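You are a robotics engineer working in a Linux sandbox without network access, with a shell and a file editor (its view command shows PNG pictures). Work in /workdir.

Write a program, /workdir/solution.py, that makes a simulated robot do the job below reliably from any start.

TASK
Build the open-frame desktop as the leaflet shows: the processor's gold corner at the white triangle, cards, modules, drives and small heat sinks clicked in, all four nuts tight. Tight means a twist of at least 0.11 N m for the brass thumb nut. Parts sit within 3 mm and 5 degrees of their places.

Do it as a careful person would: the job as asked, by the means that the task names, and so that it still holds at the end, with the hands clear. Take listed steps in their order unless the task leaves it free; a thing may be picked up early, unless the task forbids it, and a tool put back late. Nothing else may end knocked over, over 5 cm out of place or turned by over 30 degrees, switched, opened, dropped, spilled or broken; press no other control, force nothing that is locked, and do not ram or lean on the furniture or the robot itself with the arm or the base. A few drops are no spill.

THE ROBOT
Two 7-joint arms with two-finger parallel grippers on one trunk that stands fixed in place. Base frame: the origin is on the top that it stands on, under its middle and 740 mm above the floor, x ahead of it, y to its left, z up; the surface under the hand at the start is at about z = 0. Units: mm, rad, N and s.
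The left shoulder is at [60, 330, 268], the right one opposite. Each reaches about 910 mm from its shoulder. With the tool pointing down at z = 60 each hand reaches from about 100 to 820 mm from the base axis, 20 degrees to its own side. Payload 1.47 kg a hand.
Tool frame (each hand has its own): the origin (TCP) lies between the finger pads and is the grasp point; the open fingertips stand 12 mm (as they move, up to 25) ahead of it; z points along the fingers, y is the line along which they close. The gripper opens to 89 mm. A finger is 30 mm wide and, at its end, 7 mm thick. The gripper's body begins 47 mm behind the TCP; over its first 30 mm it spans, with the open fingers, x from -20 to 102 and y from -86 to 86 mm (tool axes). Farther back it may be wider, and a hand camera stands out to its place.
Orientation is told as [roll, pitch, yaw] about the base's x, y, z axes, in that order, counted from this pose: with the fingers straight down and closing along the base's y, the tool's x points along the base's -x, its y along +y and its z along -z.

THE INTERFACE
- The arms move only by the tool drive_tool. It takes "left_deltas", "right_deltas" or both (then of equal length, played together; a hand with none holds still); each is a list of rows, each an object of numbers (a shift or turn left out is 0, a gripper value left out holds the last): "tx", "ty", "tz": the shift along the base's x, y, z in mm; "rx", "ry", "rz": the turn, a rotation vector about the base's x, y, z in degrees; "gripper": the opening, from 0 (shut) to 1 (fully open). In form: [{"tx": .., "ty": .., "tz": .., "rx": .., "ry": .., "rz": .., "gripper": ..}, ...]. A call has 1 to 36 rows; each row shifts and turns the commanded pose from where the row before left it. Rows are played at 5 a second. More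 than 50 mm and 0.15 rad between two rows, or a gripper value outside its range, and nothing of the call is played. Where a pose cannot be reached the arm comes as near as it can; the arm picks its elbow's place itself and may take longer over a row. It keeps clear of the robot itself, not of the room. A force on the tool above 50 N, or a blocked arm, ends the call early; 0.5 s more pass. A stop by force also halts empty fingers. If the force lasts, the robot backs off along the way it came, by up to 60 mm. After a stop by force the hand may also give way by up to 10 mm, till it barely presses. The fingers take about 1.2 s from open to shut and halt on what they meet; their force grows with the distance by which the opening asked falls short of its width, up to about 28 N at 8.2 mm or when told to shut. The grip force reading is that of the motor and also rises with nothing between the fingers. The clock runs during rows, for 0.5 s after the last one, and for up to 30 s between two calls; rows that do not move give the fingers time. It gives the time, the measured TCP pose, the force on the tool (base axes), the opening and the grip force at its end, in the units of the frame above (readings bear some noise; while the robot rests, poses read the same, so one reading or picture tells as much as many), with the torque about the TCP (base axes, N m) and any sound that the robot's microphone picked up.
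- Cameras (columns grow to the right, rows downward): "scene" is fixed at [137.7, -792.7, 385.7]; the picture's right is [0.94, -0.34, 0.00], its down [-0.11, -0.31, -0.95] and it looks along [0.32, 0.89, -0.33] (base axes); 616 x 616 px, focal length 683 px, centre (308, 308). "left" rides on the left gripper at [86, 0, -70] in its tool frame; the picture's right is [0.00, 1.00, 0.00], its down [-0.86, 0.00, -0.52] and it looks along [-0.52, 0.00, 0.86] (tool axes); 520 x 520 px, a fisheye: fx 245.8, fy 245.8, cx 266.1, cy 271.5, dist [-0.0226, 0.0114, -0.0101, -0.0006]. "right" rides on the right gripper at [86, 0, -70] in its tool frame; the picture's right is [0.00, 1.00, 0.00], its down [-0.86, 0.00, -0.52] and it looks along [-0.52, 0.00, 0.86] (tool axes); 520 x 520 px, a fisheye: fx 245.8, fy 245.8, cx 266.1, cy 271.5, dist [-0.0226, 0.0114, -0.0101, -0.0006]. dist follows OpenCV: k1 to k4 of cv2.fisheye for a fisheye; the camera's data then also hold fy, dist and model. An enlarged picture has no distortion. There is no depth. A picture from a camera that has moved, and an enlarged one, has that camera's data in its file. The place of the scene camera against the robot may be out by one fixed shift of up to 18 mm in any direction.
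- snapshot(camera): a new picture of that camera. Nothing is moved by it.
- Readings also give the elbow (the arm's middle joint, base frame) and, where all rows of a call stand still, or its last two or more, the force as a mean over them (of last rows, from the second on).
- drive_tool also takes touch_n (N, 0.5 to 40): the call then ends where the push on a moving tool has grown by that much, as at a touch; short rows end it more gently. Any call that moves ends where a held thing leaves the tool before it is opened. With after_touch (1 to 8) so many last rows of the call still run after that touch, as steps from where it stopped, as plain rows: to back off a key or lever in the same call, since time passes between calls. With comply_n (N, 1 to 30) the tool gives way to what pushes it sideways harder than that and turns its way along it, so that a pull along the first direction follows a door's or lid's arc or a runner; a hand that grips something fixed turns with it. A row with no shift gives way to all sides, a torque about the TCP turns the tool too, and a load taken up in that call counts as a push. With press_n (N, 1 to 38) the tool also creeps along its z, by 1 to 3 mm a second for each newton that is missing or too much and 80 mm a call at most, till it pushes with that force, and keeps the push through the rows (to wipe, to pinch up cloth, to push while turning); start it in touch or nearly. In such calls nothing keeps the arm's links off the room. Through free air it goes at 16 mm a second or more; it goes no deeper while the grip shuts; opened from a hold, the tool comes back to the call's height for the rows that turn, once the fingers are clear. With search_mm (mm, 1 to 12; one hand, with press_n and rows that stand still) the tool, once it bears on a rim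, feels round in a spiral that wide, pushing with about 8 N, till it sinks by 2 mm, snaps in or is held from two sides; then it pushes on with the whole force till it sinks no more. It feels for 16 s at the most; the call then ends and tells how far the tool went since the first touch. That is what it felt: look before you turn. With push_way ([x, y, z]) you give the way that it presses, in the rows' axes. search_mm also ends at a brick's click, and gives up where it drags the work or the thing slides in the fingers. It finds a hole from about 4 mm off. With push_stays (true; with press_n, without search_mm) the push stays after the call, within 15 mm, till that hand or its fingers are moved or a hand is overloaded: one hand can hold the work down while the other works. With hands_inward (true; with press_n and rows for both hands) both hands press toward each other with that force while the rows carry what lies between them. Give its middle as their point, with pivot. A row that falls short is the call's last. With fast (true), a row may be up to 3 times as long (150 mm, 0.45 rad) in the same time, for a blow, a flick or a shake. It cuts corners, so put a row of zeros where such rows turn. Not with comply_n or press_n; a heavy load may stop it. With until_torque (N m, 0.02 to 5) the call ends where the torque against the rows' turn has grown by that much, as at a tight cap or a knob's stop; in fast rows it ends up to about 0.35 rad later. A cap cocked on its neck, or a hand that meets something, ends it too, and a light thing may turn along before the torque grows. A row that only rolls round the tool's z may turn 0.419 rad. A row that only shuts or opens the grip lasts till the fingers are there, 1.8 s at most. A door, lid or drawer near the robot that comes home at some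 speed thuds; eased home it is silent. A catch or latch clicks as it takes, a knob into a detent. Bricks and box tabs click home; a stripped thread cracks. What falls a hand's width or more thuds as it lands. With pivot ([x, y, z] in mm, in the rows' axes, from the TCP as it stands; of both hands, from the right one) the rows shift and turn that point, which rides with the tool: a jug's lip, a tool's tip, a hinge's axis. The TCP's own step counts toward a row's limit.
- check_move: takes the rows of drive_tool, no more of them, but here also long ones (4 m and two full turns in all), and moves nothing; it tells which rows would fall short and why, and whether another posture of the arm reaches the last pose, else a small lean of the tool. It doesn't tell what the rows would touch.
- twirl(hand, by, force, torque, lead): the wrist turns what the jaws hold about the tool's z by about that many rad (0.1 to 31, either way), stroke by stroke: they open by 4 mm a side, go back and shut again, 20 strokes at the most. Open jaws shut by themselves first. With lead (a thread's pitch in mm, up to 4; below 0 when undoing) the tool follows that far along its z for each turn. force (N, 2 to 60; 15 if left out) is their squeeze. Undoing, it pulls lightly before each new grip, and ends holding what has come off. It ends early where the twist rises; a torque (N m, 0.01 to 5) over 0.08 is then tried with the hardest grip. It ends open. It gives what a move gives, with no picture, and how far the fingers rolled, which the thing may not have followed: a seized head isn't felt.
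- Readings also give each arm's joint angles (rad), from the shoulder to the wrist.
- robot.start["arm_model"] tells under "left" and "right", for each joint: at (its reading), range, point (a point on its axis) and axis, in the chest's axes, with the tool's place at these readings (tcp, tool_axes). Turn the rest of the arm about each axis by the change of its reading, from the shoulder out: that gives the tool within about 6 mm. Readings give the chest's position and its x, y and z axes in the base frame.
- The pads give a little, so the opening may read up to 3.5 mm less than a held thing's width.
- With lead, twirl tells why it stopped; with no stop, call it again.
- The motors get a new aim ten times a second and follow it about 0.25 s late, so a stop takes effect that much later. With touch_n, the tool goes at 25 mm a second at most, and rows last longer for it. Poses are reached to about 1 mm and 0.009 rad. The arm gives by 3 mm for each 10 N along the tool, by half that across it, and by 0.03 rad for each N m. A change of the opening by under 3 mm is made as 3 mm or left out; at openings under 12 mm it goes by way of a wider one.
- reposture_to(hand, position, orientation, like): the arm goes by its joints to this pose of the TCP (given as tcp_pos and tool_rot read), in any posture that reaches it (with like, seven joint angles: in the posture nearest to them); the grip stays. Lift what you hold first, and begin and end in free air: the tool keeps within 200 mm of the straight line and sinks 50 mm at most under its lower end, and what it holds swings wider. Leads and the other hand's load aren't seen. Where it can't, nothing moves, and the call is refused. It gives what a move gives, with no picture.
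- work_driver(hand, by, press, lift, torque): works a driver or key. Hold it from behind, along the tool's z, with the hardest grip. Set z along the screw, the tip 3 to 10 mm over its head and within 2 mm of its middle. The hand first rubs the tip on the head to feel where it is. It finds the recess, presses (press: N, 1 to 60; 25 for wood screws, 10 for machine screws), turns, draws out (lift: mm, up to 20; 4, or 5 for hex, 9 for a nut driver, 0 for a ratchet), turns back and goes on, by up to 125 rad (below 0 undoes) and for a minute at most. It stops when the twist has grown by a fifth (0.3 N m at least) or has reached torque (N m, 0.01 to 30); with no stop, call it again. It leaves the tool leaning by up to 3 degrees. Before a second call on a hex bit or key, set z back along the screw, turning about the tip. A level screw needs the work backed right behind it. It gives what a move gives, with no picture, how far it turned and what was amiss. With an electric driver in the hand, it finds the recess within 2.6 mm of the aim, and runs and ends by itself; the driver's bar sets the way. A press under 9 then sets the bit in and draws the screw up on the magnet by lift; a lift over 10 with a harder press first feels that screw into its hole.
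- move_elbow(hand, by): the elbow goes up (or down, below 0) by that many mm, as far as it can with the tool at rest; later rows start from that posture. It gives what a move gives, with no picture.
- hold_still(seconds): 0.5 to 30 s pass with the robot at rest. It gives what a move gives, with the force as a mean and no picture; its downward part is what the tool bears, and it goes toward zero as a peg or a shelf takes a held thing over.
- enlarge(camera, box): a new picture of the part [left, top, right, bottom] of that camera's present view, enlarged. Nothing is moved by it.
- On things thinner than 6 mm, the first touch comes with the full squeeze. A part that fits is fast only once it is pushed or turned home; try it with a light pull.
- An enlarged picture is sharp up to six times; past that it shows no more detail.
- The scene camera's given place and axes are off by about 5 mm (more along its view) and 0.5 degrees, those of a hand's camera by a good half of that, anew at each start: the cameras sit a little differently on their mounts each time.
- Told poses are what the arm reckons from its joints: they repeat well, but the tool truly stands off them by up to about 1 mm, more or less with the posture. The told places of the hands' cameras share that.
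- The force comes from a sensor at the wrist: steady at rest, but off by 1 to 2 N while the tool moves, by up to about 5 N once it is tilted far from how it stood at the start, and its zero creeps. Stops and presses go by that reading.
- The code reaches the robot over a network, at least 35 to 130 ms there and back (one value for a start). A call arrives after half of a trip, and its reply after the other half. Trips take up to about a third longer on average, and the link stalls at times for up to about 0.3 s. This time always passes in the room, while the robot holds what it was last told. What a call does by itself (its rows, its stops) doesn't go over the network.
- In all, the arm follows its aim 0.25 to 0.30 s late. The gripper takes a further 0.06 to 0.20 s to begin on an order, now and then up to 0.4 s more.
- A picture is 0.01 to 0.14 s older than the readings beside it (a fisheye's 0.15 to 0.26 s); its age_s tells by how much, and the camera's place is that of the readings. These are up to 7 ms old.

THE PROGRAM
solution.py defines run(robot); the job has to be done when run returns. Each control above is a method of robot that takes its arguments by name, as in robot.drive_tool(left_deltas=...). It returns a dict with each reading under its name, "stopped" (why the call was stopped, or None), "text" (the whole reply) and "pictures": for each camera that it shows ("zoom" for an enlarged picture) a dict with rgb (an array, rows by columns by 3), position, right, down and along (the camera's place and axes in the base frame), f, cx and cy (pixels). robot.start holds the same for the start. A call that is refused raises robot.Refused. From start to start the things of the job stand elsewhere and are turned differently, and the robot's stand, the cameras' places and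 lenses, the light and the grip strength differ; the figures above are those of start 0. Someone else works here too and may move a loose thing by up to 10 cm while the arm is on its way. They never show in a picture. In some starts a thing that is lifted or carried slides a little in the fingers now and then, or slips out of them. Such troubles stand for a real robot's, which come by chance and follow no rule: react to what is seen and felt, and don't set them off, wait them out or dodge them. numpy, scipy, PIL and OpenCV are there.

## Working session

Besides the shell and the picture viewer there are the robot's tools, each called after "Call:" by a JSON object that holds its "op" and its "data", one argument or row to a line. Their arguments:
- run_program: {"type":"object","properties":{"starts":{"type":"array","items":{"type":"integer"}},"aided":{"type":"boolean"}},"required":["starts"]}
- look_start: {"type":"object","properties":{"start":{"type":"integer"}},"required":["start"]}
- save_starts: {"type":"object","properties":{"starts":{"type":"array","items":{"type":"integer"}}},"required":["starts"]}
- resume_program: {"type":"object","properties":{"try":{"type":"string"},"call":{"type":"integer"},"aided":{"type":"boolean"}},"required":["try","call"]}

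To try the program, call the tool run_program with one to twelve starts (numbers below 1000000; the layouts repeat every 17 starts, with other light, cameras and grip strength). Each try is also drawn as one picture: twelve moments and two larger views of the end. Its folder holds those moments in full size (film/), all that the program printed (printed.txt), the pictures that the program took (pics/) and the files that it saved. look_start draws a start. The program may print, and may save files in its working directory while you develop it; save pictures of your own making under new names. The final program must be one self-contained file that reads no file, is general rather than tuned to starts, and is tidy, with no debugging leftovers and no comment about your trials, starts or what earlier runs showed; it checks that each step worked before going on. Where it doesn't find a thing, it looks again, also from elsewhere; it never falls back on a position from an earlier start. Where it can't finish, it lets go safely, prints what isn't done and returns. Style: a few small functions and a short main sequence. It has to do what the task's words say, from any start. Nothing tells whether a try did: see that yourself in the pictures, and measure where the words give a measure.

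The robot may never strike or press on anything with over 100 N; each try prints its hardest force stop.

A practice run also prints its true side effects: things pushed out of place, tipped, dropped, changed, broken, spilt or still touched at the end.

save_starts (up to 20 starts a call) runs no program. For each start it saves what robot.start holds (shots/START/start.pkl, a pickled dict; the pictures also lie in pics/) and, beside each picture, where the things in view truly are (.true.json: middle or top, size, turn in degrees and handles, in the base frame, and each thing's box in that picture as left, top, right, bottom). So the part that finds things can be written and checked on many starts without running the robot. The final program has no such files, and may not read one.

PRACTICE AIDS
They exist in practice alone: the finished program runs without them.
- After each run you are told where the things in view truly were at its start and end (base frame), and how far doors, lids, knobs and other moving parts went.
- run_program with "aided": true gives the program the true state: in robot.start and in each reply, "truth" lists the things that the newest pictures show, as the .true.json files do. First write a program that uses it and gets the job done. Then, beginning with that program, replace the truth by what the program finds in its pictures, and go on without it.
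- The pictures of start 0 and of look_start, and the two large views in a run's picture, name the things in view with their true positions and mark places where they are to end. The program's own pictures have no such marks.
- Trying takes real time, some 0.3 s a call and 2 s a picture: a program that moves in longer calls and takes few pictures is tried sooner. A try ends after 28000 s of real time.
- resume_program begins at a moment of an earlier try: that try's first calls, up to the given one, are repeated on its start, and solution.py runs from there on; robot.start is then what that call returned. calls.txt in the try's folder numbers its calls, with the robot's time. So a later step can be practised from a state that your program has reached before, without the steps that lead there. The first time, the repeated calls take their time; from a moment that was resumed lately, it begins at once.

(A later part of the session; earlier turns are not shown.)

```bash
cd /workdir; ls; wc -l src/*.py; cat src/a_geometry.py src/b_shapes.py
```

```text
G.pkl
G_COOLER.pkl
G_DRIVE.pkl
G_FAN.pkl
G_FLASH.pkl
G_GRAPHICS.pkl
G_MEMORY.pkl
G_NETWORK.pkl
G_POWER.pkl
G_PROCESSOR.pkl
G_REGULATOR_SINK.pkl
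__pycache__
ba.py
ba0.0.pkl
ba0.5.pkl
build.py
core.py
data
dev.py
dev.txt
devlog.py
ed.py
exp.py
exp_all.py
exp_drop.py
kin0.py
lg.py
lib0.py
mounts.pkl
o1.txt
o2.txt
off.py
ov.py
pc.py
pics
runs
shots
solution.py
src
src_018
start0
t.py
t1.py
t10.py
t11.py
t12.py
t13.py
t2.py
t3.py
t4.py
t5.py
t6.py
t7.py
t8.py
t9.py
tab.py
util.py
v
  152 src/a_geometry.py
  103 src/b_shapes.py
  411 src/c_vision.py
  114 src/d_arm.py
  192 src/e_robot.py
  101 src/f_models.py
  197 src/g_parts.py
   54 src/h_bench.py
  140 src/i_find.py
   97 src/j_plan.py
  247 src/k_work.py
   25 src/l_main.py
 1833 total
"""Builds the open-frame desktop with two arms, their hand cameras and a box model of every part.

Units are mm, rad and N. Poses are 4 x 4 matrices, often stacked; "a_in_b" is the pose of a in the axes of b.
"""
import contextlib
import copy
import itertools
from dataclasses import dataclass, field
from functools import cached_property, lru_cache

import cv2
import numpy as np
from scipy.spatial import ConvexHull
from scipy.spatial.transform import Rotation

RNG = np.random.default_rng(0)
X, Y, Z = np.eye(3)
DEG = np.pi / 180


class Trouble(Exception):
    """A step that did not work."""


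class Refusal(Trouble):
    """A call that the robot did not take."""


# ---------------------------------------------------------------- geometry

def unit(v):
    return v / np.maximum(np.linalg.norm(v, axis=-1, keepdims=True), 1e-9)


def pose(shift=(0, 0, 0), turn=(0, 0, 0)):
    """Pose from a shift and a rotation vector."""
    shift, turn = np.broadcast_arrays(np.asarray(shift, float), np.asarray(turn, float))
    out = np.zeros(shift.shape[:-1] + (4, 4))
    out[..., :3, :3] = Rotation.from_rotvec(turn.reshape(-1, 3).copy()).as_matrix().reshape(shift.shape + (3,))
    out[..., :3, 3], out[..., 3, 3] = shift, 1
    return out


def pose_of_axes(origin, x, y, z):
    return np.vstack([np.column_stack([x, y, z, origin]), [0, 0, 0, 1]]).astype(float)


def inv(poses):
    return np.linalg.inv(poses)


def turn_of(poses):
    return Rotation.from_matrix(poses[..., :3, :3].reshape(-1, 3, 3)).as_rotvec().reshape(poses.shape[:-2] + (3,))


def turned(poses, vectors):
    return vectors @ np.swapaxes(poses[..., :3, :3], -1, -2)


def placed(poses, points):
    return turned(poses, points) + (poses[..., None, :3, 3] if np.ndim(points) > 1 else poses[..., :3, 3])


def nudged(poses, steps):
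    """Poses shifted along and turned about the outer axes, each about its own origin."""
    out = pose(turn=steps[..., 3:]) @ poses
    out[..., :3, 3] = poses[..., :3, 3] + steps[..., :3]
    return out


def step_between(start, goal):
    """The step by which nudged takes start to goal."""
    return np.concatenate([goal[..., :3, 3] - start[..., :3, 3], turn_of(goal @ inv(start))], -1)


def ring(middle, radius, count=8):
    angles = np.arange(count) * 2 * np.pi / count
    return middle + radius * np.c_[np.cos(angles), np.sin(angles), 0 * angles]


def turns_about(axis, count):
    return pose(turn=np.arange(count)[:, None] * 2 * np.pi / count * axis)


def raised(poses, height):
    return pose(height * Z) @ poses


def backed(tools, distance):
    return tools @ pose(-distance * Z)


@dataclass
class Boxes:
    """Rounded boxes: the poses of their middles (..., n, 4, 4), half sizes (n, 3) and rounding radii (n)."""
    poses: np.ndarray
    half: np.ndarray
    radius: np.ndarray

    @staticmethod
    def of(rows):
        """From rows of x0, x1, y0, y1, z0, z1 and, if wanted, a radius that is added all round."""
        rows = np.array([tuple(row) + (0,) * (7 - len(row)) for row in rows], float).reshape(-1, 7)
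        low, high = rows[:, 0:6:2], rows[:, 1:6:2]
        return Boxes(pose((low + high) / 2), np.abs(high - low) / 2, rows[:, 6])

    def at(self, poses):
        return Boxes(poses[..., None, :, :] @ self.poses, self.half, self.radius)

    def __add__(self, other):
        stack = np.broadcast_shapes(self.poses.shape[:-3], other.poses.shape[:-3])
        poses = [np.broadcast_to(b.poses, stack + b.poses.shape[-3:]) for b in (self, other)]
        return Boxes(np.concatenate(poses, -3), np.vstack([self.half, other.half]), np.r_[self.radius, other.radius])

    def __getitem__(self, which):
        return Boxes(self.poses[..., which, :, :], self.half[which], self.radius[which])

    def extent(self):
        return np.einsum("...nij,nj->...ni", np.abs(self.poses[..., :3, :3]), self.half) + self.radius[:, None]

    def clearance(self, other, limit=30.0):
        """The least gap to the other boxes, up to limit, for each set in the stack; below 0 they overlap."""
        stack = np.broadcast_shapes(self.poses.shape[:-3], other.poses.shape[:-3])
        count = int(np.prod(stack))
        a, b, a_extent, b_extent = (np.broadcast_to(v, stack + v.shape[-n:]).reshape((count,) + v.shape[-n:]) for v, n in
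                                    ((self.poses, 3), (other.poses, 3), (self.extent() + limit, 2), (other.extent(), 2)))
        (a_low, a_high), (b_low, b_high) = ((p[..., :3, 3] - e, p[..., :3, 3] + e) for p, e in ((a, a_extent), (b, b_extent)))
        gaps = np.full(count, float(limit))
        for first in range(0, count if len(self.half) else 0, 200):
            some = slice(first, first + 200)
            s, j = np.nonzero(((b_low[some] < a_high[some].max(1)[:, None]) & (b_high[some] > a_low[some].min(1)[:, None])).all(2))
            s += first
            pairs, i = np.nonzero(((b_low[s, j, None] < a_high[s]) & (b_high[s, j, None] > a_low[s])).all(2))
            s, j = s[pairs], j[pairs]
            np.minimum.at(gaps, s, box_gap(a[s, i], self.half[i], b[s, j], other.half[j]) - self.radius[i] - other.radius[j])
        return gaps.reshape(stack)


def box_gap(a, a_half, b, b_half):
    """The widest gap between paired boxes along their separating axes."""
    b_axes = np.swapaxes(b[:, :3, :3], 1, 2) @ a[:, :3, :3]
    offset = np.einsum("ni,nij->nj", b[:, :3, 3] - a[:, :3, 3], a[:, :3, :3])
    a_axes = np.broadcast_to(np.eye(3), b_axes.shape)
    near_b = offset
    for _ in range(2):
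        near_a = np.clip(near_b, -a_half, a_half)
        along_b = np.clip(np.einsum("nij,nj->ni", b_axes, near_a - offset), -b_half, b_half)
        near_b = offset + np.einsum("ni,nij->nj", along_b, b_axes)
    crossed = np.cross(a_axes[:, :, None], b_axes[:, None]).reshape(-1, 9, 3)
    axes = unit(np.concatenate([a_axes, b_axes, crossed, (near_b - near_a)[:, None]], 1) + 1e-7)
    reach = np.abs(axes) @ a_half[..., None] + np.abs(axes @ np.swapaxes(b_axes, 1, 2)) @ b_half[..., None]
    return (np.abs(axes @ offset[..., None]) - reach)[..., 0].max(1, initial=-np.inf)
# ---------------------------------------------------------------- shapes

# Colours as they show beside the table's blue: red, green, blue, then how far hue and brightness may differ.
COLOURS = {"table": (95, 122, 150, 0.06, 0.4), "grey": (128, 138, 144, 0.07, 0.42), "black": (24, 29, 34, 0.08, 0.45),
           "white": (180, 185, 186, 0.08, 0.42), "dark": (48, 56, 64, 0.07, 0.5), "green": (34, 86, 54, 0.17, 0.42),
           "gold": (180, 155, 50, 0.22, 0.5), "brass": (112, 90, 30, 0.24, 0.5), "yellow": (100, 95, 26, 0.22, 0.5),
           "red": (145, 32, 29, 0.3, 0.5), "blue": (24, 64, 140, 0.2, 0.5), "orange": (215, 130, 48, 0.2, 0.45),
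           "teal": (42, 160, 165, 0.2, 0.45), "purple": (125, 70, 178, 0.18, 0.45), "steel": (85, 95, 104, 0.08, 0.9),
           "ochre": (118, 102, 42, 0.26, 0.55), "any": (110, 120, 125, 0.6, 1.0)}
PALETTE = np.array(list(COLOURS.values()))


def prism(colour, outline, low, high, axis=2):
    """A convex outline drawn out along an axis: its colour and its two rings of corners."""
    return colour, np.array([np.roll(np.c_[outline, np.full(len(outline), h)], axis + 1, 1) for h in (low, high)], float)


def box(colour, x0, x1, y0, y1, z0, z1):
    return prism(colour, [(x0, y0), (x1, y0), (x1, y1), (x0, y1)], z0, z1)


def block(colour, x, y, x_size, y_size, z0, z1):
    return box(colour, x - x_size / 2, x + x_size / 2, y - y_size / 2, y + y_size / 2, z0, z1)


def rod(colour, u, v, radius, low, high, axis=2):
    return prism(colour, ring((u, v, 0), 1.01 * radius, 16)[:, :2], low, high, axis)


def moved(solids, place):
    return [(colour, placed(place, rings)) for colour, rings in solids]


def bounds(solids):
    """Boxes round the solids, but for mere markings."""
    return Boxes.of(np.c_[rings.min((0, 1)), rings.max((0, 1))].ravel() for _, rings in solids
                    if np.ptp(rings, axis=(0, 1)).min() > 0.6)


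class Shape:
    """Convex solids, with points spread over their edges and faces."""

    def __init__(self, solids):
        self.solids = solids
        self.corners = np.vstack([rings.reshape(-1, 3) for _, rings in solids])
        self.low, self.high = self.corners.min(0), self.corners.max(0)
        self.middle, self.radius = (self.low + self.high) / 2, np.linalg.norm(self.high - self.low) / 2
        self.faces, self.first_faces, colours = [], [], []
        for colour, (low, high) in solids:
            self.first_faces.append(len(self.faces))
            self.faces += [low, high] + list(np.stack([low, np.roll(low, 1, 0), np.roll(high, 1, 0), high], 1))
            colours += [list(COLOURS).index(colour)] * (len(low) + 2)
        self.colours = np.array(colours)
        self.owners = np.searchsorted(self.first_faces, np.arange(len(colours)), "right") - 1
        normals = unit(np.array([np.cross(face[1] - face[0], face[2] - face[0]) for face in self.faces]))
        middles = np.array([face.mean(0) for face in self.faces])
        outward = middles - np.array([rings.mean((0, 1)) for _, rings in solids])[self.owners]
        self.normals = normals * np.sign((normals * outward).sum(1))[:, None]
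        self.offsets = (self.normals * middles).sum(1)

    def depth_inside(self, points):
        return -np.maximum.reduceat(points @ self.normals.T - self.offsets, self.first_faces, 1).min(1)

    @cached_property
    def edges(self):
        """Points on the edges, and the edges' directions."""
        ends = np.concatenate([np.stack(pair, 1) for _, (low, high) in self.solids for pair in
                               ((low, np.roll(low, 1, 0)), (high, np.roll(high, 1, 0)), (low, high))])
        shares = np.concatenate([np.repeat((1, 1, 4 / max(4, len(low))), len(low)) for _, (low, _) in self.solids])
        lengths = np.linalg.norm(ends[:, 1] - ends[:, 0], axis=1) * shares
        marks = np.arange(0.3, lengths.sum(), max(np.sqrt(self.radius) / 6, lengths.sum() / 6000))
        which = np.searchsorted(np.cumsum(lengths), marks)
        along = unit(ends[which, 1] - ends[which, 0])
        points = ends[which, 1] - along * ((np.cumsum(lengths)[which] - marks) / shares[which])[:, None]
        free = self.depth_inside(points) < 0.02
        return points[free], along[free]

    @cached_property
    def skin(self):
        """Points spread evenly over the open surface, and the faces that they lie on."""
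        fans = [(k, face[0], face[i], face[i + 1]) for k, face in enumerate(self.faces) for i in range(1, len(face) - 1)]
        faces, a, b, c = (np.array(column) for column in zip(*fans))
        areas = np.linalg.norm(np.cross(b - a, c - a), axis=1)
        which = RNG.choice(len(fans), 2500, p=areas / areas.sum())
        points = (RNG.dirichlet((1, 1, 1), len(which))[..., None] * np.stack([a, b, c], 1)[which]).sum(1)
        free = np.all([self.depth_inside(points + lift * self.normals[faces[which]]) < 0 for lift in (0.3, 2.5)], 0)
        return points[free], faces[which][free]

    def cast(self, origin, rays):
        """How far rays from the origin go till they meet the shape, and the faces that they meet."""
        depths, faces = np.full(len(rays), np.inf), np.zeros(len(rays), int)
        slabs = (np.array([self.low, self.high])[:, None] - origin) / (rays + 1e-12)
        near = np.flatnonzero(slabs.min(0).max(1) <= slabs.max(0).min(1) + 0.01)
        if len(near):
            rates = self.normals.astype(np.float32) @ rays[near].T.astype(np.float32) + np.float32(1e-12)
            steps = (self.offsets - self.normals @ origin).astype(np.float32)[:, None] / rates
            entries = np.where(rates < 0, steps, np.float32(-1))
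            entry = np.maximum.reduceat(entries, self.first_faces)
            leave = np.minimum.reduceat(np.where(rates > 0, steps, np.float32(1e9)), self.first_faces)
            entry[(entry > leave) | (entry < 0)] = np.inf
            depths[near] = entry.min(0)
            faces[near] = ((entries == entry.min(0)) & (self.owners[:, None] == entry.argmin(0))).argmax(0)
        return depths, faces
```

```bash
cd /workdir; cat src/c_vision.py src/d_arm.py
```

```text
# ---------------------------------------------------------------- pictures

CAMERA_IN_TOOL = pose((86, 0, -70), -31.1 * DEG * Y) @ pose(turn=np.pi / 2 * Z)
STEPS = np.arange(-14, 15)  # where a picture is read across an expected edge


def pixels_of(lens, points):
    """Where points, given in a camera's axes, show in its picture."""
    if "dist" in lens:
        off_axis = np.linalg.norm(points[..., :2], axis=-1, keepdims=True)
        angle = np.arctan2(off_axis, points[..., 2:])
        flat = unit(points[..., :2]) * angle * np.polyval(np.r_[lens["dist"][::-1], 1], angle ** 2)
    else:
        flat = points[..., :2] / np.maximum(points[..., 2:], 1e-3)
    return flat * lens["f"] + [lens["cx"] - 0.5, lens["cy"] - 0.5]


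def tones(rgb):
    """Two measures of hue and one of brightness."""
    red, green, blue = np.moveaxis(np.log(np.maximum(rgb, 0) + 18), -1, 0)
    return np.stack([red - green, blue - green, (red + green + blue) / 3], -1)


def likeness(rgb, colours):
    """How like the palette's colours the given ones are, from 0 to 1."""
    seen, palette = tones(rgb), PALETTE[colours]
    offset = seen - tones(palette[..., :3] * (rgb.sum(-1) / palette[..., :3].sum(-1))[..., None])
    offset[..., 2] = seen[..., 2] - tones(palette[..., :3])[..., 2]
    return np.exp(-((offset / palette[..., [3, 3, 4]]) ** 2).sum(-1) / 2)


def table_gains(rgb, slack):
    """The gains of red, green and blue that bring the table, where it shows, to its colour."""
    small = cv2.resize(rgb.astype(np.float32), (52, 52), interpolation=cv2.INTER_AREA).reshape(-1, 3)
    off_hue = np.linalg.norm((tones(small) - tones(PALETTE[0, :3]))[:, :2], axis=1)
    table = small[(off_hue < slack) & (small.min(1) > 35) & (small.max(1) < 250)]
    return 1.1 * PALETTE[0, :3] / np.median(table[table[:, 1] >= np.median(table[:, 1])], 0) if len(table) > 200 else np.ones(3)


def tint_of(rgb):
    """The gains that take a camera's colour cast out, from a picture that shows much of the table."""
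    tint = np.ones(3)
    for slack in (0.14, 0.1, 0.07):
        tint = tint * table_gains(rgb * tint, slack)
    return tint / tint[1]


class View:
    """A picture with the pose of its camera and the things that ride with it."""

    def __init__(self, picture, mount, tint, riders):
        self.rgb, self.mount, self.riders = picture["rgb"], mount, riders
        self.lens = {key: picture[key] for key in ("f", "cx", "cy", "dist") if key in picture}
        told = pose_of_axes(*(picture[key] for key in ("position", "right", "down", "along")))
        self.told = pose(told[:3, 3], turn_of(told))
        self.gains = tint * table_gains(self.rgb * tint, 0.08)[1]

    @property
    def camera(self):
        return self.told @ self.mount

    def pixels(self, points):
        return pixels_of(self.lens, placed(inv(self.camera), points))

    def shows(self, points, border=3):
        pixels = self.pixels(points)
        return ((pixels > border) & (pixels < len(self.rgb) - 1 - border)).all(-1)

    def rays(self, pixels):
        flat = (pixels - [self.lens["cx"] - 0.5, self.lens["cy"] - 0.5]) / self.lens["f"]
        if "dist" in self.lens:
            angles = np.linspace(0, 1.5, 100)
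            bent = angles * np.polyval(np.r_[self.lens["dist"][::-1], 1], angles ** 2)
            flat = unit(flat) * np.tan(np.interp(np.linalg.norm(flat, axis=1, keepdims=True), bent, angles))
        return turned(self.camera, unit(np.c_[flat, np.ones(len(flat))]))

    def colours(self, pixels, blur=0.7):
        """The balanced colours at a table of pixels."""
        image = cv2.GaussianBlur(self.rgb.astype(np.float32), (0, 0), blur)
        pixels = pixels.astype(np.float32)
        return cv2.remap(image, pixels[..., 0], pixels[..., 1], cv2.INTER_LINEAR, borderMode=cv2.BORDER_REPLICATE) * self.gains

    def hits(self, rays, things):
        """The depth, colour and normal of what the rays meet first among (shape, pose) pairs."""
        depths, colours, normals = np.full(len(rays), 1e4), np.full(len(rays), -1), np.zeros((len(rays), 3))
        for shape, place in list(things) + self.riders:
            depth, faces = shape.cast(placed(inv(place), self.camera[:3, 3]), rays @ place[:3, :3])
            nearer = depth < depths
            depths[nearer], colours[nearer] = depth[nearer], shape.colours[faces[nearer]]
            normals[nearer] = turned(place, shape.normals[faces[nearer]])
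        return depths, colours, normals

    def sees(self, points, things):
        seen = self.shows(points)
        sight = points[seen] - self.camera[:3, 3]
        seen[seen] = self.hits(unit(sight), things)[0] > np.linalg.norm(sight, axis=1) - 0.3
        return seen


@dataclass
class Trace:
    """Points on the edges that a view should show, and the edges that its picture has across each of them."""
    points: np.ndarray
    across: np.ndarray  # in pixels per step
    weights: np.ndarray
    places: np.ndarray  # in steps
    strengths: np.ndarray


def trace(view, shape, place, others, grain, limit):
    """Reads the picture across the shape's edges, in steps of about grain mm."""
    things = [(shape, place)] + others
    points, along = placed(place, shape.edges[0]), turned(place, shape.edges[1])
    chosen = RNG.permutation(np.flatnonzero(view.shows(points)))[:3 * limit]
    chosen = chosen[view.sees(points[chosen], things)]
    points, along = points[chosen], along[chosen]
    pixels = view.pixels(points)
    tangents = view.pixels(points + 0.01 * along) - pixels
    scale = view.lens["f"] / np.linalg.norm(placed(place, shape.middle) - view.camera[:3, 3])
    weights = np.minimum(1, np.linalg.norm(tangents, axis=1) * 100 / scale)
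    tangents = unit(tangents)
    across = tangents[:, ::-1] * [1, -1]
    (depth_a, colour_a, normal_a), (depth_b, colour_b, normal_b) = (
        view.hits(view.rays(pixels + side * across), things) for side in (-0.8, 0.8))
    crease, jump = (normal_a * normal_b).sum(1) < 0.8, np.abs(depth_a - depth_b) > 4
    weights *= np.where(colour_a != colour_b, 1, 0.4 * (crease | jump))
    kept = np.flatnonzero(weights > 0.1)[:limit]
    if len(kept) == 0:
        return None
    step = max(0.6, grain * scale)
    line = pixels[kept, None] + step * STEPS[:, None] * across[kept, None]
    rgb = view.colours(np.vstack([line + 1.5 * step * k * tangents[kept, None] for k in (-1, 0, 1)]), 0.8 * step)
    rgb = rgb.reshape(3, len(kept), -1, 3).mean(0)
    slope = np.linalg.norm(np.gradient(rgb, axis=1), axis=2)
    before, here, after = slope[:, 1:-3], slope[:, 2:-2], slope[:, 3:-1]
    places = STEPS[2:-2] + np.clip((after - before) / (2 * np.maximum(2 * here - before - after, 1e-6)), -0.5, 0.5)
    contrast = np.linalg.norm(rgb[:, 4:] - rgb[:, :-4], axis=2) / (25 + (rgb[:, 4:] + rgb[:, :-4]).mean(2) / 2)
    strengths = (here >= before) * (here > after) * contrast ** 2 / (contrast ** 2 + 0.2 ** 2)
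    for colour, side in ((colour_a[kept, None], rgb[:, :-4]), (colour_b[kept, None], rgb[:, 4:])):
        strengths *= np.where(colour < 0, 1, 0.45 + 0.55 * likeness(side, colour) ** 0.25)
    lighter = tones(PALETTE[colour_b, :3])[:, 2] - tones(PALETTE[colour_a, :3])[:, 2]
    marking = (~crease & ~jump & (np.abs(lighter) > 0.45))[kept, None]
    strengths[marking & (lighter[kept, None] * (rgb[:, 4:] - rgb[:, :-4]).sum(2) < 0)] *= 0.2
    return Trace(points[kept], across[kept] / step, weights[kept], places, strengths)


def align(rates, traces, offset, tries):
    """The change, in standard deviations, that lays the traces' points on edges; and the share that then lies on one."""
    weights, places, strengths = (np.concatenate([getattr(t, key) for t in traces]) for key in ("weights", "places", "strengths"))
    change = np.zeros(rates.shape[1])
    nearness = strengths @ np.exp(-np.subtract.outer(STEPS[2:-2], STEPS) ** 2 / 3) / (1 + strengths.sum(1, keepdims=True) / 8)
    reach = np.minimum(1, 5 / np.sqrt((rates ** 2).mean(0) + 1e-9))
    for width in (1, 0.5, 0.3, 0.15) if tries else ():
        changes = change + width * reach * RNG.normal(size=(tries, len(change))) * (np.arange(tries) > 0)[:, None]
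        steps = np.clip(np.rint(changes @ rates.T), STEPS[0], STEPS[-1]).astype(int) - STEPS[0]
        scores = nearness[np.arange(len(weights)), steps] @ weights / weights.sum()
        change = changes[np.argmax(scores - 0.002 * ((changes + offset) ** 2).sum(1))]
    for width in (2, 1.6, 1.3, 1.1, 1, 1, 1, 1):
        pull = strengths * np.exp(-((places - (rates @ change)[:, None]) / width) ** 2 / 2)
        trust = weights * pull.sum(1) / (pull.sum(1) + 0.25) * min(1, 100 / weights.sum())
        aims = (pull * places).sum(1) / (pull.sum(1) + 1e-9)
        change = np.linalg.solve(rates.T * trust @ rates + np.eye(len(change)), rates.T @ (trust * aims) - offset)
    return change, weights @ np.minimum(1, 1.6 * pull.sum(1)) / weights.sum()


def colour_match(shape, place, views, others):
    """The share of the shape's visible surface that has its colour in the views."""
    points, faces = (values[:500] for values in shape.skin)
    points, match, total = placed(place, points), 0, 1e-9
    for view in views:
        seen = view.sees(points, [(shape, place)] + others)
        if seen.any():
            facing = np.abs((turned(place, shape.normals[faces[seen]]) * unit(points[seen] - view.camera[:3, 3])).sum(1))
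            match += facing @ likeness(view.colours(view.pixels(points[seen])[None])[0], shape.colours[faces[seen]]) ** 0.25
            total += facing.sum()
    return match / total


def fit(shape, guess, views, spread, others=(), axes=np.eye(4), mount_spread=np.zeros(6), finest=0.0, stretch=0.0):
    """Lays the shape's edges on those in the views. Gives its pose and how well it fits, from 0 to 1.

    spread tells how far the guess may be out, along and about the given axes, and stretch how far its size may be, as a share.
    Each view may be a little out too; with a mount_spread the mount that the views share is corrected in place.
    """
    others, basis = list(others), np.kron(np.eye(2), axes[:3, :3]) * spread
    centred, mount = guess @ pose(shape.middle), views[0].mount.copy()
    slack = 0.0015 if len(views) > 1 else 0
    views = [copy.copy(view) for view in views]
    told = [view.told for view in views]
    zooms = [stretch * placed(inv(view.camera), centred[:3, 3]) for view in views]

    def arranged(state):
        if np.any(mount_spread):
            views[0].mount[:] = mount @ nudged(np.eye(4), state[6:12] * mount_spread)
        for view, was, zoom, slip in zip(views, told, zooms, state[12:].reshape(-1, 3)):
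            view.told = was @ pose(slip[2] * zoom, np.r_[slip[:2] * slack, 0])
        return nudged(centred, basis @ state[:6]) @ pose(-shape.middle)

    state, support = np.zeros(12 + 3 * len(views)), 0
    grain = (np.max(spread[:3]) + np.max(spread[3:]) * shape.radius / 2 + np.max(mount_spread)) / 6
    pixel = min(np.linalg.norm(centred[:3, 3] - view.camera[:3, 3]) / view.lens["f"] for view in views)
    finest = max(finest, 0.6 * pixel, 0.12)
    grains = np.geomspace(max(grain, finest), finest, 2 + int(np.log2(max(grain / finest, 1))))
    for grain in grains:
        place, traces, rates = arranged(state), [], []
        for k, view in enumerate(views):
            found = trace(view, shape, place, others, grain, 250 if grain > finest else 700)
            if found is not None:
                local = placed(inv(view.camera), found.points)
                slopes = np.stack([pixels_of(view.lens, local + 0.01 * axis) - pixels_of(view.lens, local) for axis in np.eye(3)], 1)
                slopes = 100 * (slopes * found.across[:, None]).sum(2)
                outer, of_camera = turned(view.camera, slopes), -np.c_[slopes, np.cross(local, slopes)]
                rate = np.zeros((len(local), len(state)))
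                rate[:, :6] = np.c_[outer, np.cross(found.points - placed(place, shape.middle), outer)] @ basis
                rate[:, 6:12] = of_camera * mount_spread
                rate[:, 12 + 3 * k:15 + 3 * k] = np.c_[of_camera[:, 3:5] * slack, of_camera[:, :3] @ zooms[k]]
                traces.append(found)
                rates.append(rate)
        if sum(found.weights.sum() for found in traces) < 8:
            return guess, 0.0
        change, support = align(np.vstack(rates), traces, state, 300 if grain > finest else 0)
        state += change
    place = arranged(state)
    return place, support * colour_match(shape, place, views, others)


def refit(fitted, guess, spread, wide, rivals=()):
    """A fit within spread of the guess, unless one within wide of it, or of a rival guess, is far better."""
    near = best = fitted(guess, spread)
    for starts, gain in (([guess], 1.3), (rivals, 1.7)):
        if len(starts):
            far = fitted(best_of(fitted(start, wide) for start in starts)[0], spread)
            best = best_of([best, far]) if far[1] > gain * max(near[1], 0.12) + 0.03 else best
    return best


def clue_maps(view, shape, known, under):
    """Half-size maps of how much each pixel speaks for the ground, for each of the shape's colours and, last, for an edge."""
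    rgb = cv2.pyrDown(view.rgb).astype(np.float32) * view.gains
    grid = np.stack(np.meshgrid(*[np.arange(2.5, len(view.rgb), 6)] * 2), -1)
    rays = view.rays(grid.reshape(-1, 2))
    (depth, taken, _), (ground_depth, ground, _) = view.hits(rays, known), view.hits(rays, under)
    taken, ground = (cv2.resize(layer.reshape(grid.shape[:2]).astype(np.uint8), rgb.shape[:2], interpolation=cv2.INTER_NEAREST)
                     for layer in ((taken >= 0) & (depth <= ground_depth), ground.clip(0)))
    slope = np.linalg.norm(np.concatenate(np.gradient(np.log(rgb + 40), axis=(0, 1)), 2), axis=2)
    bare = np.maximum(likeness(rgb, 0), likeness(rgb, ground)) ** 0.4 / (1 + (cv2.blur(slope, (3, 3)) / 0.12) ** 4)
    maps = np.zeros((len(PALETTE) + 1,) + rgb.shape[:2], np.float32)
    for colour in set(shape.colours):
        like = likeness(rgb, colour) ** 0.5
        maps[colour] = np.clip(np.log((like + 0.02) / (like.mean() + 0.05)), -1.5, 1.5) + 0.5 - bare
        maps[colour][cv2.dilate(np.uint8(ground == colour), np.ones((3, 3))) > 0] *= 0.3
    maps[0] = bare - 0.8
    edges = slope ** 2 / (slope ** 2 + 0.15 ** 2)
    maps[-1] = cv2.GaussianBlur(edges, (0, 0), 1) - 0.5 * cv2.GaussianBlur(edges, (0, 0), 6)
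    taken[[0, -1]] = taken[:, [0, -1]] = 1
    maps[:, taken > 0] = 0
    return maps


def clue_points(shape, rest):
    """Points on the faces that show in a rest, on the ground round it and on the edges; their normals, and their maps."""
    def open_above(points):
        above = placed(inv(rest), 1e4 * Z)
        return shape.cast(above, unit(points - above))[0] > np.linalg.norm(points - above, axis=1) - 1

    (points, faces), edges = shape.skin, RNG.permutation(shape.edges[0])[:400]
    odds = open_above(points + 2 * shape.normals[faces]) * (0.25 + turned(rest, shape.normals[faces])[:, 2].clip(0))
    odds /= np.sqrt(np.bincount(shape.colours[faces], odds) + 1)[shape.colours[faces]]
< truncated 15 characters >s = RNG.choice(len(faces), 110, p=odds / odds.sum()), edges[open_above(edges)][:60]
    corners, outward = placed(rest, shape.corners), ring(0, 1, 32)
    sides = ConvexHull(corners[:, :2] - corners[:, :2].mean(0)).equations
    rates = outward[:, :2] @ sides[:, :2].T / (6 - sides[:, 2])
    halo = np.r_[corners[:, :2].mean(0), corners[:, 2].min()] + outward / rates.max(1)[:, None]
    facing = unit(np.c_[sides[rates.argmax(1), :2], np.full(32, 0.2)])
    return (np.vstack([points[shown], placed(inv(rest), halo), edges]).astype(np.float32),
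            np.vstack([shape.normals[faces[shown]], turned(inv(rest), facing)]),
            np.r_[shape.colours[faces[shown]], np.zeros(32, int), np.full(len(edges), -1)])


def clue_scores(shape, points, normals, layers, places, views, maps):
    """A quick, rough measure of how well the shape fits the views at each of many places."""
    scores, counts = np.zeros(len(places)), np.zeros(len(places))
    for view, layer_maps in zip(views, maps):
        shown = view.shows(placed(places, shape.middle), 20)
        in_camera = (inv(view.camera) @ places[shown]).astype(np.float32)
        pixels = np.clip(pixels_of(view.lens, placed(in_camera, points)) / 2 + 0.5, 0, layer_maps.shape[1] - 1).astype(int)
        clues = layer_maps[layers, pixels[..., 1], pixels[..., 0]]
        sight = np.einsum("nji,nj->ni", in_camera[:, :3, :3], unit(in_camera[:, :3, 3]))
        facing = np.maximum(0, -sight @ normals.T)
        for group, weight in ((np.flatnonzero(layers > 0), 1), (np.flatnonzero(layers == 0), 2)):
            scores[shown] += weight * (clues[:, group] * facing[:, group]).sum(1) / (facing[:, group].sum(1) + len(group) / 40)
        scores[shown] += 3 * clues[:, layers < 0].mean(1)
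        counts += shown
    return scores / (counts + 0.1)


def likely_spots(shape, layers, views, maps, height, around, radius, count):
    """Many spots near around, most of them where the views show the shape's colours and edges at the height for that spot."""
    shares = np.r_[np.bincount(layers[layers > 0], minlength=len(PALETTE)) / (layers > 0).sum(), 2]
    spots = RNG.uniform(-radius, radius, (5 * count, 2)) + around[:2]
    spots, odds = np.c_[spots, height(spots)], np.full(len(spots), 1e-6)
    for view, layer_maps in zip(views, maps):
        size = 1 + shape.radius * view.lens["f"] / view.camera[2, 3] / 6
        likely = cv2.GaussianBlur(np.maximum(np.tensordot(shares, np.maximum(layer_maps, -0.3), 1), 0), (0, 0), size)
        shown = view.shows(spots)
        columns, rows = (view.pixels(spots[shown]) / 2).astype(int).T
        odds[shown] = np.maximum(odds[shown], likely[rows, columns] ** 2)
    return spots[RNG.choice(len(spots), count, p=odds / odds.sum()), :2]


def relief_of(things, around, radius):
    """A function that gives the height of the things over points near around."""
    steps, eye = np.arange(-radius, radius, 3.0), np.r_[around[:2], 1e5]
    sight = np.stack(np.meshgrid(steps, steps, -eye[2], indexing="ij"), -1).reshape(-1, 3)
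    depths = np.min([shape.cast(placed(inv(place), eye), unit(sight) @ place[:3, :3])[0] for shape, place in things], 0)
    heights = np.maximum(0, np.linalg.norm(sight, axis=1) - depths).reshape(len(steps), -1)

    def relief(points):
        cells = np.clip((points[..., :2] - around[:2] + radius) / 3 + 0.5, 0, len(steps) - 1).astype(int)
        return heights[cells[..., 0], cells[..., 1]]
    return relief


def flat(points):
    return np.zeros(points.shape[:-1])


class Hunt:
    """The search for a shape near around. The known things hide what lies behind them; it may lie on those under it."""

    def __init__(self, shape, views, around, radius, known=(), under=(), relief=flat, credit=lambda places: 1):
        self.shape, self.views, self.around, self.radius, self.others = shape, views, around, radius, [*known, *under]
        self.relief, self.credit = relief, credit
        self.maps = [clue_maps(view, shape, known, under) for view in views]
        hull = shape.corners[ConvexHull(shape.corners).vertices]
        self.feet = hull if relief is flat else np.vstack([hull, shape.skin[0][:50]])

    def hopes(self, rest, lean=0.0, floors=(0, 0), spin=np.pi):
        """Rough (place, score) pairs for the shape lying about in a rest, between floors above the relief."""
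        shape, count = self.shape, int(np.clip(100 * self.radius, 9000, 24000))
        points, normals, layers = clue_points(shape, rest)
        middle = points[layers != 0].mean(0)

        def places_of(states):
            places = pose(states[:, :3] * [1, 1, 0], states[:, 3:] * [1, 1, 0]) @ pose(turn=states[:, 3:] * Z) @ rest @ pose(-middle)
            feet = placed(places, self.feet)
            places[:, 2, 3] += np.maximum((self.relief(feet) - feet[..., 2]).max(1) + np.clip(states[:, 2], *floors), -feet[..., 2].min(1))
            return places

        height = np.mean(floors) - turned(rest, self.feet - middle)[:, 2].min()
        states = np.c_[likely_spots(shape, layers, self.views, self.maps, lambda spots: self.relief(spots) + height, self.around, self.radius, count),
                       RNG.uniform((floors[0], -lean / 2, -lean / 2, -spin), (floors[1], lean / 2, lean / 2, spin), (count, 4))]
        jitter = np.array([shape.radius / 8, shape.radius / 8, np.ptp(floors) / 2, *[min(lean / 2, 0.3)] * 2, spin / 16])
        for keep in (80, 50, 30, 20, 14, 10, 7):
            scores = clue_scores(shape, points, normals, layers, places_of(states), self.views, self.maps)
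            best = peaks(states, scores, max(shape.radius / 3, self.radius / 40), 2 * keep)
            scores = scores[best] + self.credit(places_of(states[best])) - 1
            order = np.argsort(-scores)[:keep]
            scores, best = scores[order], states[best[order]]
            states = np.repeat(best, 50, 0)
            states += jitter * RNG.normal(size=states.shape) * RNG.random((len(states), 1)) * (np.arange(len(states)) % 50 > 0)[:, None]
            jitter *= 0.75
        return list(zip(places_of(best), scores))

    def fitted(self, place, spread):
        """The fit from a place. Its quality counts less where little of the shape would show."""
        views = showing(self.views, placed(place, self.shape.middle))
        place, quality = fit(self.shape, place, views, np.array(spread), self.others, finest=0.35)
        shown = np.mean([view.sees(placed(place, self.shape.skin[0][:100]), self.others).mean() for view in views])
        return place, quality * self.credit(place) * min(1, shown / 0.6)

    def finds(self, rest, lean=0.0, floors=(0, 0), spin=np.pi, count=7):
        """(Pose, quality) pairs for the shape lying about in a rest, the best first."""
        spread = np.array([2.5, 2.5, 0.3 + np.ptp(floors) / 4, *[0.003 + min(lean / 3, 0.12)] * 2, 0.06])
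        finds = [self.fitted(place, spread) for place, _ in self.hopes(rest, lean, floors, spin)[:count]]
        for wider in (5, 3, 4, 2):
            finds.append(self.fitted(best_of(finds)[0], spread * [wider, wider, 1, 1, 1, wider ** 0.5]))
        return sorted(finds, key=lambda found: -found[1])


def peaks(states, scores, apart, count):
    """The best states that differ in place or turn."""
    best, scores = [], scores.copy()
    while len(best) < count and scores.max() > -99:
        best.append(scores.argmax())
        offsets = states - states[best[-1]]
        scores[(np.hypot(*offsets.T[:2]) < apart) & (np.cos(offsets[:, 5]) > 0.85)] = -99
    return np.array(best)


def best_of(finds):
    return max(finds, key=lambda found: found[1])


def showing(views, point):
    """The few views that show a point best."""
    ranked = sorted(views, key=lambda view: np.abs(view.pixels(point) - len(view.rgb) / 2).max())
    return ranked[:1] + [view for view in ranked[1:3] if view.shows(point, 20)]


def table_edge(views, axis, start):
    """How far beyond start the table's blue reaches along the base's x or y."""
    along, across = np.meshgrid(np.arange(start, 860.0), np.arange(250, 680, 5) if axis else np.arange(-350, 650, 8))
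    points = np.stack([across, along, 0 * along] if axis else [along, across, 0 * along], -1)
    blue = np.zeros(along.shape, bool)
    for view in views:
        rgb = view.colours(view.pixels(points))
        blue |= view.shows(points) & (likeness(rgb * 122 / (rgb[..., 1:2] + 1), 0) > 0.05) & (rgb[..., 2] > 50)
    share = np.convolve(blue.mean(0), np.ones(5) / 5, "same")
    drop = share[:-45] - np.lib.stride_tricks.sliding_window_view(share[6:], 40).max(1)
    return along[0, np.argmax(drop) + 3]
# ---------------------------------------------------------------- the arms

OPEN = 89.0
TOOL_DOWN = pose(turn=np.pi * Y)
# The right arm's links when it stands straight up, from its foot: the joint that carries each, and its box.
LINKS = [(0, (0, 0, 0, 0, -50, 270, 50)), (0, (-20, 20, -20, 20, -35, -30, 44)), (1, (-15, 15, -15, 85, 253, 283, 38)),
         (2, (-20, 20, 85, 95, 243, 392, 28)), (2, (-10, 10, -10, 85, 355, 390, 32)), (3, (0, 0, 0, 10, 400, 520, 44)),
         (3, (25, 70, -85, 45, 540, 578, 32)), (4, (-40, 45, -85, -80, 575, 665, 32)),
         (4, (-37, -13, -80, 12, 645, 665, 32)), (4, (-25, -25, 0, 0, 660, 770, 44)),
         (5, (-43, -7, -65, -50, 815, 922, 24)), (6, (-110, -13, -35, 33, 892, 915, 30)),
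         (6, (-101, -101, 0, 0, 895, 985, 41)), (6, (-70, -70, 0, 0, 930, 940, 40))]
PALM = [(-5, 5, -33, 33, -100, -67, 20), (-7, 7, -22, 22, -125, -110, 30), (-58, -28, -18, 18, -131, -84),
        (0, 0, -20, 20, -165, -160, 38), (74, 102, -13, 13, -100, -62), (35, 80, -4, 4, -130, -90)]
TRUNK = [(0, 0, 0, 0, 0, 80, 48), (-110, 35, -15, 15, 110, 135, 15), (-70, -70, 0, 0, 100, 700, 30)]


def fingertip(gap):
    """How far the fingertips stand ahead of the TCP."""
    return np.sqrt(55 ** 2 - (gap / 2 - 9) ** 2) - 30


def finger_rows(gap):
    y, tip = gap / 2, fingertip(gap)
    rows = [(-15, 15, y, y + 7, tip - 40, tip), (-9, 9, y + 7, y + 14, tip - 45, tip - 11),
            (-15, 15, min(y + 3, 14), y + 18, -60, tip - 54), (-15, 15, y + 3, y + 18, tip - 54, tip - 40),
            (-10, 10, y + 14, y + 33, tip - 72, tip - 50), (-8, 8, y + 25, y + 52 - gap / 9, -95, tip - 62)]
    return [(x0, x1, side * y0, side * y1, z0, z1) for x0, x1, y0, y1, z0, z1 in rows for side in (1, -1)]


def hand_boxes(gap, slack=0.0):
    """The room that the hand takes up as each finger opens by slack."""
    ends = np.array([finger_rows(gap), finger_rows(min(gap + 2 * slack, OPEN))]).reshape(2, -1, 3, 2)
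    return Boxes.of(list(np.stack([ends.min((0, 3)), ends.max((0, 3))], -1).reshape(-1, 6)) + PALM)


def between_fingers(gap):
    return Boxes.of([(-15, 15, -gap / 2 - 1, gap / 2 + 1, fingertip(gap) - 40, fingertip(gap))])


@lru_cache(maxsize=8)
def hand_shape(gap):
    """The parts of the hand that its own camera sees."""
    return Shape([box("dark", *row) for row in finger_rows(gap)[:10] + [(-28, 28, -55, 55, -130, -45)]])


def downward(position, yaw):
    return pose(position, np.multiply.outer(yaw, Z)) @ TOOL_DOWN


class Kinematics:
    """One arm's joints and links, for stacks of joint angles."""

    def __init__(self, start, side):
        model = start["arm_model"][side]
        chest = pose_of_axes(start["chest position"], *start["chest axes"])
        self.limits = np.array(model["range"]).T
        self.points, self.axes = placed(chest, np.array(model["point"])), turned(chest, unit(np.array(model["axis"])))
        self.zero, self.tcp = np.array(model["at"]), chest @ pose_of_axes(model["tcp"], *model["tool_axes"])
        self.foot = self.points[0] * [1, 1, 0]
        self.rolling = np.eye(7)[6] * (self.axes[6] @ self.tcp[:3, 2]).round()  # the joints' change as the tool rolls
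        self.carriers = [joint for joint, _ in LINKS]
        self.links = Boxes.of(row for _, row in LINKS)
        self.links.poses[:, 1, 3] *= self.axes[0, 2].round()
        self.links = self.links.at(pose(self.foot))
        self.links.poses = inv(self.frames(np.zeros(7))[self.carriers]) @ self.links.poses

    def frames(self, joints):
        """How the foot and each of the seven links have moved."""
        moves = pose(turn=(joints - self.zero)[..., None] * self.axes)
        moves[..., :3, 3] = self.points - np.einsum("...nij,nj->...ni", moves[..., :3, :3], self.points)
        frames = [np.broadcast_to(np.eye(4), moves.shape[:-3] + (4, 4))]
        for joint in range(7):
            frames.append(frames[-1] @ moves[..., joint, :, :])
        return np.stack(frames, -3)

    def tool(self, joints):
        return self.frames(joints)[..., 7, :, :] @ self.tcp

    def link_boxes(self, joints):
        return Boxes(self.frames(joints)[..., self.carriers, :, :] @ self.links.poses, self.links.half, self.links.radius)

    def solve(self, tools, joints, swivel=None, rounds=25):
        """Joint angles for the tool poses, from a first guess, and whether they reach them."""
        joints = np.array(np.broadcast_to(joints, tools.shape[:-2] + (7,)))
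        weights = np.r_[np.full(3, 1 / 300), 1, 1, 1]
        for turn in range(rounds + 1):
            frames = self.frames(joints)
            tool = frames[..., 7, :, :] @ self.tcp
            error = step_between(tool, tools) * weights
            if turn == rounds:
                break
            axes = np.einsum("...nij,nj->...ni", frames[..., :7, :3, :3], self.axes)
            points = np.einsum("...nij,nj->...ni", frames[..., :7, :3, :3], self.points) + frames[..., :7, :3, 3]
            rates = np.concatenate([np.cross(axes, tool[..., None, :3, 3] - points), axes], -1) * weights
            inverse = rates @ inv(np.swapaxes(rates, -1, -2) @ rates + 2e-4 * np.eye(6))
            wish = np.zeros_like(joints)
            if swivel is not None and turn < rounds - 4:
                wish[..., 2] = 0.7 * (swivel - joints[..., 2])
            step = wish + (inverse @ (error[..., None] - np.swapaxes(rates, -1, -2) @ wish[..., None]))[..., 0]
            joints = joints + step / np.maximum(1, np.abs(step[..., :6]).max(-1, keepdims=True) / 0.5)
            joints[..., :6] = np.clip(joints[..., :6], self.limits[0, :6] + 0.06, self.limits[1, :6] - 0.06)
        if swivel is not None:
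            joints[..., 6] = (joints[..., 6] + np.pi) % (2 * np.pi) - np.pi
        inside = (np.abs(joints[..., 6]) < self.limits[1, 6] - 0.1) & (joints[..., 3] > 0.4)
        return joints, inside & (np.abs(error).max(-1) < 1e-3)

    def guess(self, tools, swivel, twist):
        """A first guess of the joint angles, with the elbow up."""
        wrist = backed(tools, 240)[..., :3, 3] - self.foot
        bearing = np.arctan2(wrist[..., 1], wrist[..., 0]) * self.axes[0, 2]
        joints = np.tile([0, 0, swivel, 1.9, twist, 1.2, 0], bearing.shape + (1,))
        joints[..., 0] = bearing - swivel
        joints[..., 6] = turn_of(inv(self.tool(joints)) @ tools)[..., 2] * self.rolling[6]
        return joints
```

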